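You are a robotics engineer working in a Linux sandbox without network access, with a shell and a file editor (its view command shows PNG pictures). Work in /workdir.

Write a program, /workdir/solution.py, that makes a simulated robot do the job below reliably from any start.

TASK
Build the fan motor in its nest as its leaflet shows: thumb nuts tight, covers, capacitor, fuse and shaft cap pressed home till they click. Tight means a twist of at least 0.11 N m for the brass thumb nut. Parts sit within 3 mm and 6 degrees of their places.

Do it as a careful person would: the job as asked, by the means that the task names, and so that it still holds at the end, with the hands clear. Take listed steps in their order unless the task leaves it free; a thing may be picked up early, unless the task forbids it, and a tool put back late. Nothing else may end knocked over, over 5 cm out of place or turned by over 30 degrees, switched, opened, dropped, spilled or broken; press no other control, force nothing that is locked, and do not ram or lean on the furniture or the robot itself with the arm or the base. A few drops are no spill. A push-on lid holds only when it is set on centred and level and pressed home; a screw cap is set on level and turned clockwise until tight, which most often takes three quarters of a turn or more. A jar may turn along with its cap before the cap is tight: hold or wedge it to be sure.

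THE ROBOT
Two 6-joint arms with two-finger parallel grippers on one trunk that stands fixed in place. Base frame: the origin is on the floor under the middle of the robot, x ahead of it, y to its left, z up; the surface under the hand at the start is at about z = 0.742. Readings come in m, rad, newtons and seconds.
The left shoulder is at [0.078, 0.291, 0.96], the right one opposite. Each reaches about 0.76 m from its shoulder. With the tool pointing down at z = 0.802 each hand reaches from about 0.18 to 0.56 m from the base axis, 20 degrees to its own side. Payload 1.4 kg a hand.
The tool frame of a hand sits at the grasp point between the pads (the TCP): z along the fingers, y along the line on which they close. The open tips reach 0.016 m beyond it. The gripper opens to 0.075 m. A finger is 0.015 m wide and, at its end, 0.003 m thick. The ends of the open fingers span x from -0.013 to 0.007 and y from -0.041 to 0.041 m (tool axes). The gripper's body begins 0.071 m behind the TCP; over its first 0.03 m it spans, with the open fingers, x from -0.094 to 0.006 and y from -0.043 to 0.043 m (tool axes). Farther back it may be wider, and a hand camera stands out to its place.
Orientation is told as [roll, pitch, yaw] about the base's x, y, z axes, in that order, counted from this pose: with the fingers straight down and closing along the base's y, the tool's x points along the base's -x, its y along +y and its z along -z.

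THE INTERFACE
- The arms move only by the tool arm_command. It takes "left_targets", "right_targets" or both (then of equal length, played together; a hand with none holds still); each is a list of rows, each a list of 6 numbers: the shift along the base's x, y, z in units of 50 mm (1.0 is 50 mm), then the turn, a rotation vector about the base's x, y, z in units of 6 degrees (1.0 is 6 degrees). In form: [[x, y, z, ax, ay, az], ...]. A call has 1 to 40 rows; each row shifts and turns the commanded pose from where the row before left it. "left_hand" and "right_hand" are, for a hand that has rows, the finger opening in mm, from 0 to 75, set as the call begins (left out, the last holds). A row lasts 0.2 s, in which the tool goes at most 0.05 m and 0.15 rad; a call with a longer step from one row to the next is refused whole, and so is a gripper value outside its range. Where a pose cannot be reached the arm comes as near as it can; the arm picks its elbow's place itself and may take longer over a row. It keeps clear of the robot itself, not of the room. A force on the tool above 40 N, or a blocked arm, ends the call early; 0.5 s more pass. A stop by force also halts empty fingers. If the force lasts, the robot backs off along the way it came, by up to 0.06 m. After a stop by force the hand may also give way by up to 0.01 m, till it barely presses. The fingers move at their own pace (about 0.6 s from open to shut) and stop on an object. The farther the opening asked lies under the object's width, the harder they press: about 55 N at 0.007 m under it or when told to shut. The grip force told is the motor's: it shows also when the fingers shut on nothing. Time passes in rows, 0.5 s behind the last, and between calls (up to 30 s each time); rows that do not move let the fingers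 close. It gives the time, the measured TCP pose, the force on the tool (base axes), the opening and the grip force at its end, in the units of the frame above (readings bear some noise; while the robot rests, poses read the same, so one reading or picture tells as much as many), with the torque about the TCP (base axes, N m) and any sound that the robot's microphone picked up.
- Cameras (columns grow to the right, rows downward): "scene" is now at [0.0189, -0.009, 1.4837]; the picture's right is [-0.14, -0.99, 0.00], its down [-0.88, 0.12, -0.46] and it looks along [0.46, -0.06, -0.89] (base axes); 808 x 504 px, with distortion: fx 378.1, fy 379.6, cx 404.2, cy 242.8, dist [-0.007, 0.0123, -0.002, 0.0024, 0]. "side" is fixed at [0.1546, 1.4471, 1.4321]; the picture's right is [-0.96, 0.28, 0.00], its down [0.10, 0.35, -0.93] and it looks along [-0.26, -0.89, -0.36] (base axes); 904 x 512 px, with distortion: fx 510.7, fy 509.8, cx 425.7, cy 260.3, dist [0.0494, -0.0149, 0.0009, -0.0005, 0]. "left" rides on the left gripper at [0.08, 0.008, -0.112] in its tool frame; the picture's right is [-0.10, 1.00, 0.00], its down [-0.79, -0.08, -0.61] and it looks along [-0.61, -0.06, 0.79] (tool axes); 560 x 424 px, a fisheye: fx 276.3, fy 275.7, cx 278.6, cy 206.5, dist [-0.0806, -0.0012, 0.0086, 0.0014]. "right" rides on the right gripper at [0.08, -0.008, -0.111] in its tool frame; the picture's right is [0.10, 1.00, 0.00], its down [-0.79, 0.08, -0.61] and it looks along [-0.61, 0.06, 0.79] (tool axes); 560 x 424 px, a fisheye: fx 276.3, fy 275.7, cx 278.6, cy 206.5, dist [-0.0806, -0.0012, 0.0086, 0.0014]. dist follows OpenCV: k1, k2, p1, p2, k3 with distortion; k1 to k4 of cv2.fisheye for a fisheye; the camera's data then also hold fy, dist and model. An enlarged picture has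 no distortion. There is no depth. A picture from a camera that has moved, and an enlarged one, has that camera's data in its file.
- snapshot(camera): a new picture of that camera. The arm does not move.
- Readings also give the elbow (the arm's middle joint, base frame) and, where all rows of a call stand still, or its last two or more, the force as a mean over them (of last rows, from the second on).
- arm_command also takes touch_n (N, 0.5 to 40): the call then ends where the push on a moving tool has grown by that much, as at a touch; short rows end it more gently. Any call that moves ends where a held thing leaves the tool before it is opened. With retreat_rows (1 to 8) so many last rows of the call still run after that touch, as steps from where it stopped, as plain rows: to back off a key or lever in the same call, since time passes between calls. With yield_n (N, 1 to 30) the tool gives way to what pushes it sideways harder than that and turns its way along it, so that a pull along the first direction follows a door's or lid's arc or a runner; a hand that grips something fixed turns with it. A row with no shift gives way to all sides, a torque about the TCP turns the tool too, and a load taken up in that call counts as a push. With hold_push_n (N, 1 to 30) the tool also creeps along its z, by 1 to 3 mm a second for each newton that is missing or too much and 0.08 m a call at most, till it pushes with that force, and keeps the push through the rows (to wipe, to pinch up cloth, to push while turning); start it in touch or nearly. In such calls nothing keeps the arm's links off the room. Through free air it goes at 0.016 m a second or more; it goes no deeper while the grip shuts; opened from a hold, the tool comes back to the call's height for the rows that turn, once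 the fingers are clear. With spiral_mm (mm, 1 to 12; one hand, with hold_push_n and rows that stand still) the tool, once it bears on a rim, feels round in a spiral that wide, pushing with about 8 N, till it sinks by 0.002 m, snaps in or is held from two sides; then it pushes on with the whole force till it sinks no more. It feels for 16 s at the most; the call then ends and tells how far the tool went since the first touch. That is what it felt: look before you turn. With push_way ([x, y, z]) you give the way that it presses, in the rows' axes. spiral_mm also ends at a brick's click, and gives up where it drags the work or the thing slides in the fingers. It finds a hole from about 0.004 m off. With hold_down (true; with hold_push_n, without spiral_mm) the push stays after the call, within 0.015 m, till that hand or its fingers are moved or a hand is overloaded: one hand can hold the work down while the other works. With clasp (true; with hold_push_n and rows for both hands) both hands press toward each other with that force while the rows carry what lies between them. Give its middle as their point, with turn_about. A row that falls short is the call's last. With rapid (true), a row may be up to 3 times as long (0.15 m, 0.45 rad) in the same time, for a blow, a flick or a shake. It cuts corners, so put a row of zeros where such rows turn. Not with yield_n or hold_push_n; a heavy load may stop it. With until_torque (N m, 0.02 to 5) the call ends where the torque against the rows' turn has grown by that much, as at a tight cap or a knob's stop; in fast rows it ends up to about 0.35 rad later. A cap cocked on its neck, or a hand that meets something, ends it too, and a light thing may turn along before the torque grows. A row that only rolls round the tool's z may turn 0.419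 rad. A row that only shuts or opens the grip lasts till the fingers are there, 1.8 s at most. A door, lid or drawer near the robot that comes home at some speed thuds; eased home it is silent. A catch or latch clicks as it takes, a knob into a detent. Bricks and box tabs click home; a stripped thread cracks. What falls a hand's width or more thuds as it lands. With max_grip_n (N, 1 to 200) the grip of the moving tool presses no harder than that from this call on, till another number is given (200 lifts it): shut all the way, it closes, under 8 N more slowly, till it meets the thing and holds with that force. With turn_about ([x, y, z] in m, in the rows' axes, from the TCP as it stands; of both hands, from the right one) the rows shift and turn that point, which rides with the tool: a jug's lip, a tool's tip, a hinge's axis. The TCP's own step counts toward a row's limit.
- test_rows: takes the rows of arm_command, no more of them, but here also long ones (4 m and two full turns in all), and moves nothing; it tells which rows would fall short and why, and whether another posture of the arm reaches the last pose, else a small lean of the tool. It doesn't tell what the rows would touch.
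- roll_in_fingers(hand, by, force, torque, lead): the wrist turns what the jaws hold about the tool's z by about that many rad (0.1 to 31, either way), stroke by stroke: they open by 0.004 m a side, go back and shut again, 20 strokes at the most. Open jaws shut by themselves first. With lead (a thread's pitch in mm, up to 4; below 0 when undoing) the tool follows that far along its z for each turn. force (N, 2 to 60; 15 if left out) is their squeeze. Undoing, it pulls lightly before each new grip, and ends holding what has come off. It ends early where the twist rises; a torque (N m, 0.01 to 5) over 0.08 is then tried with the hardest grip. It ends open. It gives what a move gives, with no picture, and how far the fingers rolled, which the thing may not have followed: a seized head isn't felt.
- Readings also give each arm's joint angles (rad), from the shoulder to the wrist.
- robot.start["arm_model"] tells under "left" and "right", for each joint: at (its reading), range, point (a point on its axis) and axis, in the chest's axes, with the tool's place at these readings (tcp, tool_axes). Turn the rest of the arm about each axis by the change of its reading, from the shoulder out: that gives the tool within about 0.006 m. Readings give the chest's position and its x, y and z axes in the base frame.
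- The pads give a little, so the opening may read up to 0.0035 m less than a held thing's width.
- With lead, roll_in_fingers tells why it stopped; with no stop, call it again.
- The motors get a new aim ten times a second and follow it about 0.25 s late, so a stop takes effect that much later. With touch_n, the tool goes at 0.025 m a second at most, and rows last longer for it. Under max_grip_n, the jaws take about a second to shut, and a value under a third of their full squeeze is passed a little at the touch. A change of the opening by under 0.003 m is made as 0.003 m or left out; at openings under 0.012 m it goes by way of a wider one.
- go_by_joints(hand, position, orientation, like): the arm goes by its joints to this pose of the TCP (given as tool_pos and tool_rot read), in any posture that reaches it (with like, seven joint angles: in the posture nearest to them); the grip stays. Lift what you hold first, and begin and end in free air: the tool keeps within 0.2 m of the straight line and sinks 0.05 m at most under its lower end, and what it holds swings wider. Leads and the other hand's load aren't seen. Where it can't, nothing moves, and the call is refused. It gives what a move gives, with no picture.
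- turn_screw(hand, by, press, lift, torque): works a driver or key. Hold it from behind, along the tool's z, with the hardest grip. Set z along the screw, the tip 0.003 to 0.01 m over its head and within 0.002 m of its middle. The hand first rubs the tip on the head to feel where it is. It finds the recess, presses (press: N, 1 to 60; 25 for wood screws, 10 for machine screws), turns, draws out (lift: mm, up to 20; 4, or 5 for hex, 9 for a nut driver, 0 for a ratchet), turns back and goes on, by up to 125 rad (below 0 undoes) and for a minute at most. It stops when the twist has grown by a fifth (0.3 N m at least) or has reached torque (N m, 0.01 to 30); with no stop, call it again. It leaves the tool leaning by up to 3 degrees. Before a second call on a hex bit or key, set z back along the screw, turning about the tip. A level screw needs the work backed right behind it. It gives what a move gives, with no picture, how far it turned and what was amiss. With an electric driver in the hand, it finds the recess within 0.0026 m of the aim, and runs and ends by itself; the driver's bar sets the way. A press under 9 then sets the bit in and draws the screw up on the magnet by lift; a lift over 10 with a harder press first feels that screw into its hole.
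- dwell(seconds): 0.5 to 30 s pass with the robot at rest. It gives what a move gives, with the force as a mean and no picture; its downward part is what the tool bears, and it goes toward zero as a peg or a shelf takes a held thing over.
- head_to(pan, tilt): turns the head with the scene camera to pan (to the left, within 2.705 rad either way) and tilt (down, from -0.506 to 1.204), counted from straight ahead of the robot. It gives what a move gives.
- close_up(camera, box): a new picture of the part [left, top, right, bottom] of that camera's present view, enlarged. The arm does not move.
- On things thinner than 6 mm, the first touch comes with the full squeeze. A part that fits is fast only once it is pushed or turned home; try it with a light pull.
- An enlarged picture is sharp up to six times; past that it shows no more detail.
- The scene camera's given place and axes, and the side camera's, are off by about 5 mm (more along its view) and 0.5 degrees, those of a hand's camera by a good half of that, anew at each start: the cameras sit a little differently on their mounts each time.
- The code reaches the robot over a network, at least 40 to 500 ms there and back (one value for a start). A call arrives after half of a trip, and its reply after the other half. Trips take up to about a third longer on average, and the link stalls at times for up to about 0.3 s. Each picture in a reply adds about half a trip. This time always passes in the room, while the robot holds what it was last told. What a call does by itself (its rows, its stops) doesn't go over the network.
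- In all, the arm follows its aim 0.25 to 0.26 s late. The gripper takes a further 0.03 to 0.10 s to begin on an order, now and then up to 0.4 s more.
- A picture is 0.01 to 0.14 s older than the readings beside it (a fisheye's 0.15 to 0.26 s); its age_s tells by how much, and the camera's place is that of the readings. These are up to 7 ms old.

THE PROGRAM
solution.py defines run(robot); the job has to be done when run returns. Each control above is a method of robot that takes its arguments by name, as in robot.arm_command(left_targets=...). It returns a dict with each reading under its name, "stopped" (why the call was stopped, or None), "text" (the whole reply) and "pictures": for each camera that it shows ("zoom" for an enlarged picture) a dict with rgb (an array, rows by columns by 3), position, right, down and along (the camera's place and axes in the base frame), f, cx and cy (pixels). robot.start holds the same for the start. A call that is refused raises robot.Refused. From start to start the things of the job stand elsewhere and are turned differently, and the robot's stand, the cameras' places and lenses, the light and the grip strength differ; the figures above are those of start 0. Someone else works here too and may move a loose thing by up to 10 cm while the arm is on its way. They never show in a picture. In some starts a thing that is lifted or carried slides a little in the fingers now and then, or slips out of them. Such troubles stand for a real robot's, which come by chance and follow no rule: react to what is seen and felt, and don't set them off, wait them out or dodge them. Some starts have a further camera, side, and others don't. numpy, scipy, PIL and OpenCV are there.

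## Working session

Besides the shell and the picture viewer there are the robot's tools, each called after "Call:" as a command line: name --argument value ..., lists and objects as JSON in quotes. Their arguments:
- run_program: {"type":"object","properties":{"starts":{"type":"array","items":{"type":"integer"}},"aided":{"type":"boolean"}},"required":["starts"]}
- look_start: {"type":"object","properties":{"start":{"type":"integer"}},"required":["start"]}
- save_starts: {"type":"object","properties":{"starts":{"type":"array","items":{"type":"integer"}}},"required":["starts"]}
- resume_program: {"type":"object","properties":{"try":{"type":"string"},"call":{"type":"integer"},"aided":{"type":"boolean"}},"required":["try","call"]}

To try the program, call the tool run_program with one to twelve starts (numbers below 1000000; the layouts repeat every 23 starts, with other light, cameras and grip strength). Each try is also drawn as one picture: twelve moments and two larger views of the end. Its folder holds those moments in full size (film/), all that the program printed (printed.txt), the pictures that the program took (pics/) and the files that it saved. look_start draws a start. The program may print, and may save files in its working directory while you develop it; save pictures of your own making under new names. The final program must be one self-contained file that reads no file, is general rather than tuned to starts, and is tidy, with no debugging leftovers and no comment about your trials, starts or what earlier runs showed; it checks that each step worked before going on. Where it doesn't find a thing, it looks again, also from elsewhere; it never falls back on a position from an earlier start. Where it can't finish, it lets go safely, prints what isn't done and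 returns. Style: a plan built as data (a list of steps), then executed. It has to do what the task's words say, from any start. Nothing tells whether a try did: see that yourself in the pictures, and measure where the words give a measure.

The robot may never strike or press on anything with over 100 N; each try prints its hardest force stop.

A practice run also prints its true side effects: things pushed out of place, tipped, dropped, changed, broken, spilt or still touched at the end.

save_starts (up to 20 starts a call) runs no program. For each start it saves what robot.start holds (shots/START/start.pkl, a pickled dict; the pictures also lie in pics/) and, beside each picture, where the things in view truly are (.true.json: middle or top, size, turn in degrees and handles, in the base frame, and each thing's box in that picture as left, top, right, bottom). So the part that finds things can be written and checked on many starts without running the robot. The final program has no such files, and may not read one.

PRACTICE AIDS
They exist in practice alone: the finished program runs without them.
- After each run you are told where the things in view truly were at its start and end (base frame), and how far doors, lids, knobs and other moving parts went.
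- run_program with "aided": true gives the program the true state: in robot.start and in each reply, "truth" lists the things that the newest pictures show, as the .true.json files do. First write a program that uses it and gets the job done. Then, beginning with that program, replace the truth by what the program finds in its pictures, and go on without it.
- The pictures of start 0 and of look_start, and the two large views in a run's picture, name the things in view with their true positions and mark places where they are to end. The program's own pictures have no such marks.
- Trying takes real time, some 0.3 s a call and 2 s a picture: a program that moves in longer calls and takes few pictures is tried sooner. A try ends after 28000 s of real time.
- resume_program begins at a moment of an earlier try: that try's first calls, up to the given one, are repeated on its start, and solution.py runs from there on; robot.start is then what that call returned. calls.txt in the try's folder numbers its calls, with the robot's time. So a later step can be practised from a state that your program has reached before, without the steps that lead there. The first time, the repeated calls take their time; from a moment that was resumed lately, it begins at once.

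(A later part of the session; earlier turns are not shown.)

```bash
cd /workdir; wc -l src/*.py dev/harness.py
```

```text
   111 src/00_head.py
   154 src/10_solids.py
   135 src/20_models.py
   204 src/30_vision.py
   197 src/35_survey.py
    57 src/40_belief.py
   108 src/45_arm.py
   133 src/50_hand.py
   215 src/55_bench.py
   264 src/60_planner.py
    83 src/65_travel.py
   113 src/70_skills.py
   131 src/72_fitting.py
    83 src/75_screw.py
   146 src/90_plan.py
   115 dev/harness.py
  2249 total
```

```bash
cd /workdir; cat src/60_planner.py
```

```text
# ---------------------------------------------------------------- choosing grasps

@dataclass
class Grasps:
    """Tool poses in a thing's frame. Those of one family hold it alike, by its symmetry."""
    tools: np.ndarray
    family: np.ndarray
    width: np.ndarray
    cost: np.ndarray


@functools.lru_cache(None)
def grasps_of(kind):
    rows = []
    for step, lean, (rank, hold) in itertools.product(range(24), range(-33, 34), enumerate(kind.holds)):
        if kind.jaws[0] != kind.jaws[1] and step % 6:
            continue
        turn = spin(1, -lean * 4 * DEG) @ DOWN
        tips = (FINGERTIPS - PAD) @ turn.T
        beyond = max(0, (tips[:, 0] * np.sign(lean)).max() - kind.bulk.half[step // 6 % 2] + 2.5 * MM)
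        place = np.array([-np.sign(lean) * beyond, 0, hold * MM - tips[:, 2].min()]) - turn @ PAD
        family = (step % (24 // kind.turns if kind.turns else 1) * 67 + lean + 33) * len(kind.holds) + rank
        rows.append((pose(turn=spin(2, step * 15 * DEG)) @ pose(place, turn), family,
                     kind.jaws[1 - step // 6 % 2] * MM, 0.4 * rank))
    if kind.lies:
        lying = kind.resting(np.zeros(3), 0, True)
        for k, (yaw, lean) in enumerate(itertools.product((90, 270), range(-42, 55, 8))):
            rows.append((*reaching_down(kind, lying, yaw, lean, 0), 0.5))
            rows[-1] = (rows[-1][0], family + 1 + k, *rows[-1][1:])
    return Grasps(*(np.array(column) for column in zip(*rows)))


def reaching_down(kind, T, yaw, lean, roll):
    """A tool pose in a resting thing's frame that has its bulk between the fingertips, and the width there."""
    turn = spin(2, yaw * DEG) @ spin(1, -lean * DEG) @ DOWN @ spin(2, roll * DEG)
    width = np.ptp(carry(T, kind.bulk.corners) @ turn[:, 1])
    middle = carry(T, kind.bulk.middle)
    floor = middle[2] + 7 * MM if kind is KINDS["rotor"] else TABLE_Z + 2.5 * MM
    rise = floor - ((FINGERTIPS - PAD) @ turn[2]).min() + abs(turn[2, 1]) * (width / 2 + 5 * MM) - middle[2]
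    slope = unit(UP - turn[:, 1] * turn[2, 1])
    return inverse(T) @ pose(middle + slope * rise / slope[2] - turn @ PAD, turn), width


@functools.lru_cache(None)
def rough_grasps(kind, lying):
    """Grasps from any side, also askew, that are good enough to shift a small thing."""
    T, rows = kind.resting(np.zeros(3), 0, lying), []
    for yaw, lean, roll in itertools.product(range(0, 360, 15), range(-42, 63, 4), (0, 8, -8, 16, -16, 25, -25, 35, -35)):
        tool, width = reaching_down(kind, T, yaw, lean, roll)
        tilt = abs((T @ tool)[2, 1])
        rows.append((tool, len(rows), width, 12 * tilt + (1.5 if lying and yaw % 90 else 0)))
    return Grasps(*(np.array(column) for column in zip(*rows)))


class Station:
    """A resting pose of a thing, and for one hand the cost of each grasp there.

    The costs are first those of reach and posture; room for the hand is checked only when asked.
    """

    def __init__(self, hand, kind, T, grasps, rise, spare, obstacles, cost=0.0):
        self.hand, self.kind, self.pose, self.grasps = hand, kind, T, grasps
        self.rise, self.spare, self.obstacles = rise, spare, obstacles
        tools = T @ grasps.tools
        rolls = kind is KINDS["rotor"] and abs(T[2, 2]) < 0.7
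        self.index = np.nonzero((tools[:, 2, 2] < -0.05) & (tools[:, 2, 0] < 0.72) & (np.abs(tools[:, 2, 1]) < 0.2 + rolls))[0]
        self.tools = tools[self.index]
        lean = np.arccos(np.clip(-self.tools[:, 2, :3] @ spin(1, 12 * DEG)[:, 2], -1, 1))
        lowest = (self.tools[:, 2, :3] @ np.vstack([s.corners for s in gripper(0.02)]).T).min(1) + self.tools[:, 2, 3]
        ends = np.array([self.tools, pose(UP * rise) @ self.tools])
        joints = hand.joints(ends)
        self.cost = (cost + grasps.cost[self.index] + (lean / (35 * DEG)) ** 2 + 0.1 * (joints[0, :, 4:] ** 2).sum(1)
                     + 2 * np.clip(1 - hand.slack(joints).min(0) / 0.35, 0, 1) ** 2)
        self.cost[~hand.reaches(ends).all(0) | (lowest < TABLE_Z)] = np.inf
        self.checked = np.zeros(len(self.index), bool)
        self.tally()

    def tally(self):
        self.best = np.full(self.grasps.family.max() + 1, np.inf)
        np.minimum.at(self.best, self.grasps.family[self.index], self.cost)

    def choice(self, family):
        return np.argmin(np.where(self.grasps.family[self.index] == family, self.cost, np.inf))

    def opening(self, k):
        return min(0.075, self.grasps.width[self.index[k]] + self.spare)

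    def check(self, k, least=0.7 * MM):
        """Adds the cost of a tight spot to a grasp; tells whether that had been done before."""
        if self.checked[k]:
            return True
        own = carry(self.pose, self.kind.skin)
        obstacles = np.r_[self.obstacles, np.c_[own, np.zeros(len(own))]]
        gap = 0.01
        for rise in (0, self.rise):
            if gap > least:
                gap = min(gap, clearance(gripper(self.opening(k)), moved(self.tools[k], UP * rise), obstacles, 0.006))
        self.cost[k] += 3 * max(0, 1 - gap / (4 * MM)) ** 2 if gap > least else np.inf
        self.checked[k] = True
        self.tally()
        return False


@dataclass
class Carry:
    """One hand takes a thing by a grasp and sets it down, in the end with the tool at `tool`."""
    hand: Hand
    grasp: np.ndarray
    width: float
    opening: float
    goal: np.ndarray
    tool: np.ndarray
    final: bool
    cost: float


def cheapest_carry(starts, goals, stops=(), most=1):
    """The first carry of the cheapest way from a start to a goal, in up to `most` carries by way of stops.

    Starts, goals and stops are lists of places, each a list of one Station for each hand.
    """
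    places = [*starts, *stops, *goals]
    is_stop = np.array([0] * len(starts) + [1] * len(stops) + [0] * len(goals), bool)
    table = np.array([np.concatenate([station.best for station in place]) for place in places])
    families = len(places[0][0].best)
    while True:
        reached = np.r_[np.zeros(len(starts)), np.full(len(places) - len(starts), np.inf)]
        trail, ends = [], []
        for _ in range(most):
            taken = reached[:, None] + table
            source = taken.argmin(0)
            set_down = taken.min(0) + table + 2.5
            trail.append((source, set_down.argmin(1)))
            ends.append(set_down.min(1)[-len(goals):])
            reached = np.where(is_stop, set_down.min(1), np.inf)
        count, goal = np.unravel_index(np.argmin(ends), np.shape(ends))
        cost = ends[count][goal]
        if not np.isfinite(cost):
            return None
        place, settled = len(places) - len(goals) + goal, True
        for source, column in trail[count::-1]:
            hand, family = divmod(column[place], families)
            pair = []
            for index in (place, source[column[place]]):
                station = places[index][hand]
                pair.append((station, station.choice(family)))
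                settled &= station.check(pair[-1][1])
                table[index, hand * families:(hand + 1) * families] = station.best
            place = index
        if settled:
            (to, j), (start, i) = pair
            return Carry(start.hand, start.grasps.tools[start.index[i]], start.grasps.width[start.index[i]],
                         start.opening(i), to.pose, to.tools[j], count == 0, cost)


def easiest(stations, least=0.7 * MM):
    """The station and the number of the cheapest grasp for which there is room, or None."""
    while stations:
        best = min(stations, key=lambda station: station.best.min())
        if not np.isfinite(best.best.min()):
            break
        k = best.cost.argmin()
        if best.check(k, least):
            return best, k
    return None


def stations_at(bench, thing, obstacles, T, rise, spare, cost=0.0):
    return [Station(hand, thing.kind, T, grasps_of(thing.kind), rise, spare, obstacles, cost) for hand in bench.hands]


def starts_of(bench, thing, obstacles):
    """The places for taking a thing from where it is, with the fingers wide open or less so."""
    kind, T = thing.kind, bench.pose(thing)
    if kind.reversible and T[2, 2] < 0:
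        T = bench.belief.values[thing] = T @ pose(UP * kind.height, spin(0, np.pi))
    if abs(T[2, 2]) < 0.7:
        roll = np.arctan2(-T[2, 1], -T[2, 0])
        period = 2 * np.pi / (kind.turns or 360)
        T = bench.belief.values[thing] = T @ pose(turn=spin(2, roll - wrap(roll, period)))
    return [stations_at(bench, thing, obstacles, T, 0.035, spare, cost) for spare, cost in ((14 * MM, 0), (8 * MM, 1))]


def free_spots(bench, thing, count, avoid):
    """Roomy places on the mat, well apart and off some points, to set a thing down."""
    others = np.r_[bench.obstacles([thing])[::3, :3], np.reshape(avoid, (-1, 3))]
    spots, room = bench.free[:, :3], bench.free[:, 3]
    room = np.minimum(room, cKDTree(others[:, :2]).query(spots[:, :2])[0])
    reach = np.min([np.linalg.norm(spots[:, :2] - hand.base[:2], axis=1) for hand in bench.hands], 0)
    merit = np.minimum(room, 0.07) - 0.15 * np.abs(reach - 0.38)
    away = np.linalg.norm(spots - bench.pose(bench.nest)[:3, 3], axis=1)
    merit[(room < thing.kind.radius * 0.8 + 0.015) | (away > 0.36)] = -np.inf
    chosen = []
    while len(chosen) < count and np.isfinite(merit.max()):
        chosen.append(spots[merit.argmax()])
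        merit[np.linalg.norm(spots - chosen[-1], axis=1) < 0.07] = -np.inf
    return chosen


def resting_places(bench, thing, lying, avoid=()):
    """Poses on the mat in which a thing can be set down; lying ones too if asked."""
    kind, places = thing.kind, []
    for spot in free_spots(bench, thing, 8, avoid):
        if kind is not KINDS["rotor"]:
            yaws = np.arange(0, 2 * np.pi / kind.turns, 15 * DEG) if kind.turns else [0]
            places += [kind.resting(spot, yaw, False) for yaw in yaws]
        if lying:
            places += [kind.resting(spot, yaw, True) for yaw in np.arange(0, 2 * np.pi, 20 * DEG)]
    return places


def plan_carry(bench, thing, goals):
    """How to begin bringing a thing to one of its goals: poses, each with the way down to it and a cost."""
    obstacles = bench.obstacles([thing])
    starts = starts_of(bench, thing, obstacles)
    ends = [stations_at(bench, thing, obstacles, goal, rise, 7 * MM, cost) for goal, rise, cost in goals]
    if not (easiest(sum(starts, [])) and easiest(sum(ends, []))):
        return None
    direct = cheapest_carry(starts, ends)
    if direct and direct.cost < 6:
        return direct
    rests = resting_places(bench, thing, bench.pose(thing)[2, 2] < 0.7)
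    return cheapest_carry(starts, ends, [stations_at(bench, thing, obstacles, T, 0.035, 14 * MM) for T in rests], 4)


def plan_aside(bench, thing, avoid=()):
    """How to bring a thing to a roomy place on the mat."""
    obstacles = bench.obstacles([thing])
    starts = starts_of(bench, thing, obstacles)
    rests = resting_places(bench, thing, bench.pose(thing)[2, 2] < 0.7, avoid)
    if rests and easiest(sum(starts, [])):
        return cheapest_carry(starts, [stations_at(bench, thing, obstacles, T, 0.035, 14 * MM) for T in rests])
    return None


def hindrances(bench, thing, goals):
    """The loose things that keep the hand from a thing or from its goals, and points where the hand wants to be."""
    loose = bench.loose([thing])
    for places in (lambda cloud: starts_of(bench, thing, cloud),
                   lambda cloud: [stations_at(bench, thing, cloud, goal, rise, 7 * MM, cost) for goal, rise, cost in goals]):
        hemmed, alone = (easiest(sum(places(bench.obstacles(but)), [])) for but in ([thing], [thing, *loose]))
        if alone and not hemmed:
            station, k = alone
            solids, tool = gripper(station.opening(k)), station.tools[k]
            return ([one for one in loose if clearance(solids, tool, bench.cloud(one), 0.01) < 2 * MM],
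                    np.vstack([carry(tool, solid.corners) for solid in solids]))
    return [], ()


def plan_held(bench, thing, goals=()):
    """Where a thing can go as it now sits in the fingers: to one of its goals, or else onto the mat."""
    hand, kind, obstacles = thing.holder, thing.kind, bench.obstacles()
    count = kind.turns or 24
    tools = np.array([pose(turn=spin(2, 2 * np.pi * k / count)) for k in range(count)]) @ inverse(bench.belief[thing])
    grasps = Grasps(tools, np.zeros(count, int), np.full(count, hand.width + MM), np.zeros(count))
    mat = ((rest, 0.035, 3.0 * (rest[2, 2] < 0.7)) for rest in resting_places(bench, thing, True))
    for places, final in ((goals, True), (mat, False)):
        if found := easiest([Station(hand, kind, T, grasps, rise, 6 * MM, obstacles, cost) for T, rise, cost in places], -1.5 * MM):
            station, k = found
            return Carry(hand, tools[0], grasps.width[0], station.opening(k), station.tools[k] @ bench.belief[thing],
                         station.tools[k], final, station.cost[k])
    raise Trouble(f"there is no place to put the {thing.name}")
```

```bash
cd /workdir; cat src/90_plan.py src/70_skills.py
```

```text
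# ---------------------------------------------------------------- the plan

@dataclass
class Place:
    """Fetch a part and set it into its seat."""
    part: str
    seat: tuple             # where its foot ends, in the nest's frame (mm)
    gates: tuple            # heights of its foot at which it has to find a way in (mm)
    guide: str = "nest"     # what it meets at the first gate
    over: float = 0.0       # the height of what it must be lifted over, if that is above the first gate (mm)
    drops: tuple = (0,)     # how far over its seat it may be let go, where the fingers cannot follow (mm)
    tilts: tuple = (0,)     # how far it may lean about the nest's y when let go, to keep the fingers off the posts (deg)
    tight: bool = False     # whether it has to be pushed in

    def __str__(self):
        return f"set the {self.part} in"

    @property
    def top(self):
        return max(self.over, self.gates[0])

    def goals(self, bench):
        seat = bench.pose(bench.nest) @ pose(np.array(self.seat) * MM)
        return [(seat @ pose(UP * drop * MM, spin(1, tilt * DEG)), (self.top - self.seat[2] - drop + 14) * MM, drop / 3 + abs(tilt) / 2)
                for drop in self.drops for tilt in self.tilts]

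    def do(self, bench):
        thing = bench.nearest_loose(self.part)
        plan = fetch(bench, thing, self.goals(bench))
        plan.hand.sounds = ""
        fitting = thing.fitting = Fitting(bench, thing, self, plan)
        fitting.run()
        if self.tight and not fitting.drops:
            fitting.press(fitting.tool(fitting.seat[:3, 3]), fitting.point, 24)
        let_go(bench, plan.hand, plan.opening, 0.025)
        height, lean = fitting.inspect()
        if height > (12 if self.tight else 2.5) * MM or lean > 5 * DEG:
            raise Trouble(f"the {self.part} does not sit right")
        thing.built = True
        bench.built.append(thing)


@dataclass
class Gather:
    """Bring the parts nearer that the motor would shut off once it is built up."""

    def __str__(self):
        return "gather the parts behind the nest"

    @staticmethod
    def shut_off(bench, thing):
        places = [step for step in PLAN if isinstance(step, Place)]
        turn = max(k for k, step in enumerate(places) if step.part == thing.name)
        motor = np.vstack([carry(bench.pose(bench.nest), KINDS[step.part].skin + np.array(step.seat) * MM) for step in places[:turn + 1]])
        obstacles = np.r_[bench.obstacles(bench.loose()), np.c_[motor, np.full(len(motor), 6 * MM)]]
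        return not easiest(sum(starts_of(bench, thing, obstacles), []))

    def do(self, bench):
        things = [thing for thing in bench.loose() if self.shut_off(bench, thing)]
        while moved_one := next((thing for thing in things if put_aside(bench, thing)), None):
            things.remove(moved_one)


@dataclass
class Press:
    """Press a part home, if it is not yet: till it clicks or, if it has no catch, till it is seen to be down."""
    part: str
    clicks: bool = True

    def __str__(self):
        return f"press the {self.part} home"

    def do(self, bench):
        thing = bench.last_built(self.part)
        for most in (28, 32, 36, None):
            if thing.clicked if self.clicks else thing.fitting.foot()[2] - thing.fitting.seat[2, 3] < 1.5 * MM:
                return
            if most is None:
                raise Trouble(f"the {self.part} does not go home")
            thing.fitting.thumb(most)
            thing.fitting.inspect()


@dataclass
class Screw:
    """Screw the nut that was set on last down tight."""
    seat: tuple

    def __str__(self):
        return "screw the thumb nut tight"

    def do(self, bench):
        screw_down(bench, bench.last_built("nut"), carry(bench.pose(bench.nest), np.array(self.seat) * MM))


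TRIES = 5
SHAFT_TOP = 149.3
PLAN = [
    Place("fuse", (-66, 0, 13), (17,), tilts=(0, -4, -8), tight=True), Press("fuse"),
    Place("capacitor", (66, 0, 13), (17,), tilts=(0, 4, 8), tight=True), Press("capacitor"),
    Place("bush", (0, 0, 13), (23,), tight=True), Press("bush", clicks=False),
    Place("felt ring", (0, 0, 13), (33,), drops=(10, 14)),
    Place("black cover", (0, 0, 13), (29,), "felt ring", drops=(0, 3, 6, 10), tight=True), Press("black cover"),
    Place("spacer", (0, 0, 35.5), (38,), "black cover"),
    Gather(),
    Place("stator", (0, 0, 38), (88,)),
    Place("rotor", (0, 0, 14.3), (47.5,), "spacer", over=80),
    Place("spacer", (0, 0, 70), (SHAFT_TOP,), "rotor", drops=(0, 4, 8)),
    Place("shield", (0, 0, 68), (133.5, 100), "rotor"),
    *(step for x, y in POSTS for step in (Place("nut", (x, y, 92.3), (100,)), Screw((x, y, 86.8)))),
    Place("bush", (0, 0, 86.8), (SHAFT_TOP,), "rotor", tight=True), Press("bush", clicks=False),
    Place("felt ring", (0, 0, 86.8), (106.8,), "rotor", over=SHAFT_TOP, drops=(10, 14)),
    Place("blue cover", (0, 0, 86.8), (128.8, 102.8), "rotor", over=SHAFT_TOP, drops=(0, 3, 6, 10), tight=True),
    Press("blue cover"),
    Place("shaft cap", (0, 0, 130.5), (SHAFT_TOP,), "rotor", tight=True), Press("shaft cap"),
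]


def prepare(robot):
    bench = Bench(robot, [step.part for step in PLAN if isinstance(step, Place)])
    for hand in bench.hands:
        hand.move([hand.rest])
    bench.survey()
    return bench


def perform(bench, step):
    """Does a step, with a fresh look at the table after each mishap; tells whether it worked."""
    for _ in range(TRIES):
        with tolerated():
            step.do(bench)
            return True
        clear_hands(bench)
        bench.survey()
    return False


def run(robot):
    bench = prepare(robot)
    for k, step in enumerate(PLAN):
        if not perform(bench, step):
            print("Not done:", "; ".join(map(str, PLAN[k:])))
            break
    clear_hands(bench)


# ---------------------------------------------------------------- taking and setting down

IN_HAND = spread((1.5, 0.4, 1.5), (1, 3, 1))


def standoff(kind, grasp):
    """How far back along the fingers the hand is clear of a thing that it is to take."""
    return np.clip(0.03 - carry(inverse(grasp), kind.corners)[:, 2].min(), 0.035, 0.09)


def take(bench, thing, plan):
    """Grips a thing as planned and lifts it."""
    hand, kind = plan.hand, thing.kind
    back = pose(-UP * standoff(kind, plan.grasp))
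    travel(bench, hand, bench.pose(thing) @ plan.grasp @ back, plan.opening)
    for _ in range(3):
        if not bench.look(hand, thing, doubt=bench.ON_TABLE * 4, margin=20 * MM):
            raise Trouble(f"the {thing.name} is not where it was")
        over = bench.pose(thing) @ plan.grasp @ back
        if np.linalg.norm((over - hand.true())[:3, 3]) < 3 * MM:
            break
        hand.settle(hand.line(over, 0.01))
    hand.glide(bench.pose(thing) @ plan.grasp)
    hand.home_in(PAD, carry(bench.pose(thing) @ plan.grasp, PAD), 1.5 * MM)
    hand.grip(plan.width - kind.squash * MM)
    if not -7 * MM < hand.width - plan.width < 2 * MM:
        let_go(bench, hand, plan.opening, 0.035)
        raise Trouble(f"the fingers did not close on the {thing.name}")
    held = inverse(hand.true()) @ bench.pose(thing)
    middle = carry(held, kind.middle)
    bench.put(thing, moved(held, [0, -middle[1], 0]), IN_HAND, hand)
    hand.burden = kind.weight, middle
    if kind.squash < 10:
        across = np.r_[held[1, :3], 0]
        thing.strain = np.eye(4) + np.outer(across, across) * ((hand.width + MM) / plan.width - 1)
    hand.settle(hand.line(moved(hand.true(), UP * 0.035), 0.008))
    check_hold(bench, hand, thing)


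def check_hold(bench, hand, thing, *others, points=None):
    """Sees how a thing sits in the fingers, also if it has swung about between them."""
    if bench.look(hand, thing, *others, doubt=IN_HAND * 9, points=points):
        return
    held = bench.belief[thing]
    if hand.width > min(thing.kind.jaws) * MM / 2:
        view = hand.picture(carry(hand.true(), PAD[None]), 2 * thing.kind.radius)
        tried = []
        for swing in np.radians(np.arange(-90, 91, 15)):
            bench.belief.set(thing, motion(np.r_[0, 0, 0, 0, swing, 0], PAD) @ held, spread((4, 0.5, 4), (2, 7, 2)))
            tried.append((bench.match(hand, view, thing)[0].support, swing))
        bench.belief.set(thing, motion(np.r_[0, 0, 0, 0, max(tried)[1], 0], PAD) @ held, spread((4, 0.5, 4), (2, 7, 2)))
        if bench.study(hand, view, thing, 0.6):
            return
    bench.belief.set(thing, held, IN_HAND * 9)
    raise Trouble(f"the {thing.name} is not in the fingers")


def let_go(bench, hand, opening, rise, doubt=spread(0.7, 1)):
    """Opens the fingers and draws the hand straight up."""
    for thing in bench.things:
        if thing.holder is hand:
            bench.put(thing, bench.pose(thing), doubt)
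    hand.burden = None
    hand.send([hand.q + hand.bias(hand.q)] * 2)
    hand.grip(opening)
    hand.glide(moved(hand.true(), UP * rise))


def set_aside(bench, thing, plan, unseen=False):
    """Sets a held thing down on the mat."""
    hand = plan.hand
    goal = plan.tool @ inverse(plan.grasp)
    travel(bench, hand, moved(goal, UP * 0.02) @ inverse(bench.belief[thing]))
    if not unseen:
        bench.belief.loosen(thing, IN_HAND)
        check_hold(bench, hand, thing)
    hand.glide(moved(goal, -UP * 4 * MM) @ inverse(bench.belief[thing]))
    let_go(bench, hand, plan.width + 14 * MM, 0.035)
    bench.put(thing, moved(goal, (bench.pose(thing) - goal)[:3, 3] * [1, 1, 0]), bench.ON_TABLE)


def fetch(bench, thing, goals):
    """Gets a thing into a hand, so that it can be brought to one of its goals."""
    for _ in range(7):
        plan = plan_carry(bench, thing, goals)
        if plan is None:
            raise Trouble(f"no grasp brings the {thing.name} to its place")
        if not plan.hand.calibrated:
            calibrate(bench, plan.hand)
            continue
        take(bench, thing, plan)
        if plan.final:
            plan = plan_held(bench, thing, goals)
        if plan.final:
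            return plan
        set_aside(bench, thing, plan)
    raise Trouble(f"the {thing.name} was taken up too often")


def clear_hands(bench):
    """Puts down what the hands hold and takes them out of the way."""
    for thing in bench.present():
        hand = thing.holder
        for unseen in (False, True):
            if thing.holder and hand.width > min(thing.kind.jaws) * MM / 2:
                with tolerated():
                    set_aside(bench, thing, plan_held(bench, thing), unseen)
        if thing.holder and hand.width <= min(thing.kind.jaws) * MM / 2:
            thing.holder, thing.lost, hand.burden = None, True, None
    for hand in bench.hands:
        park(bench, hand)
```

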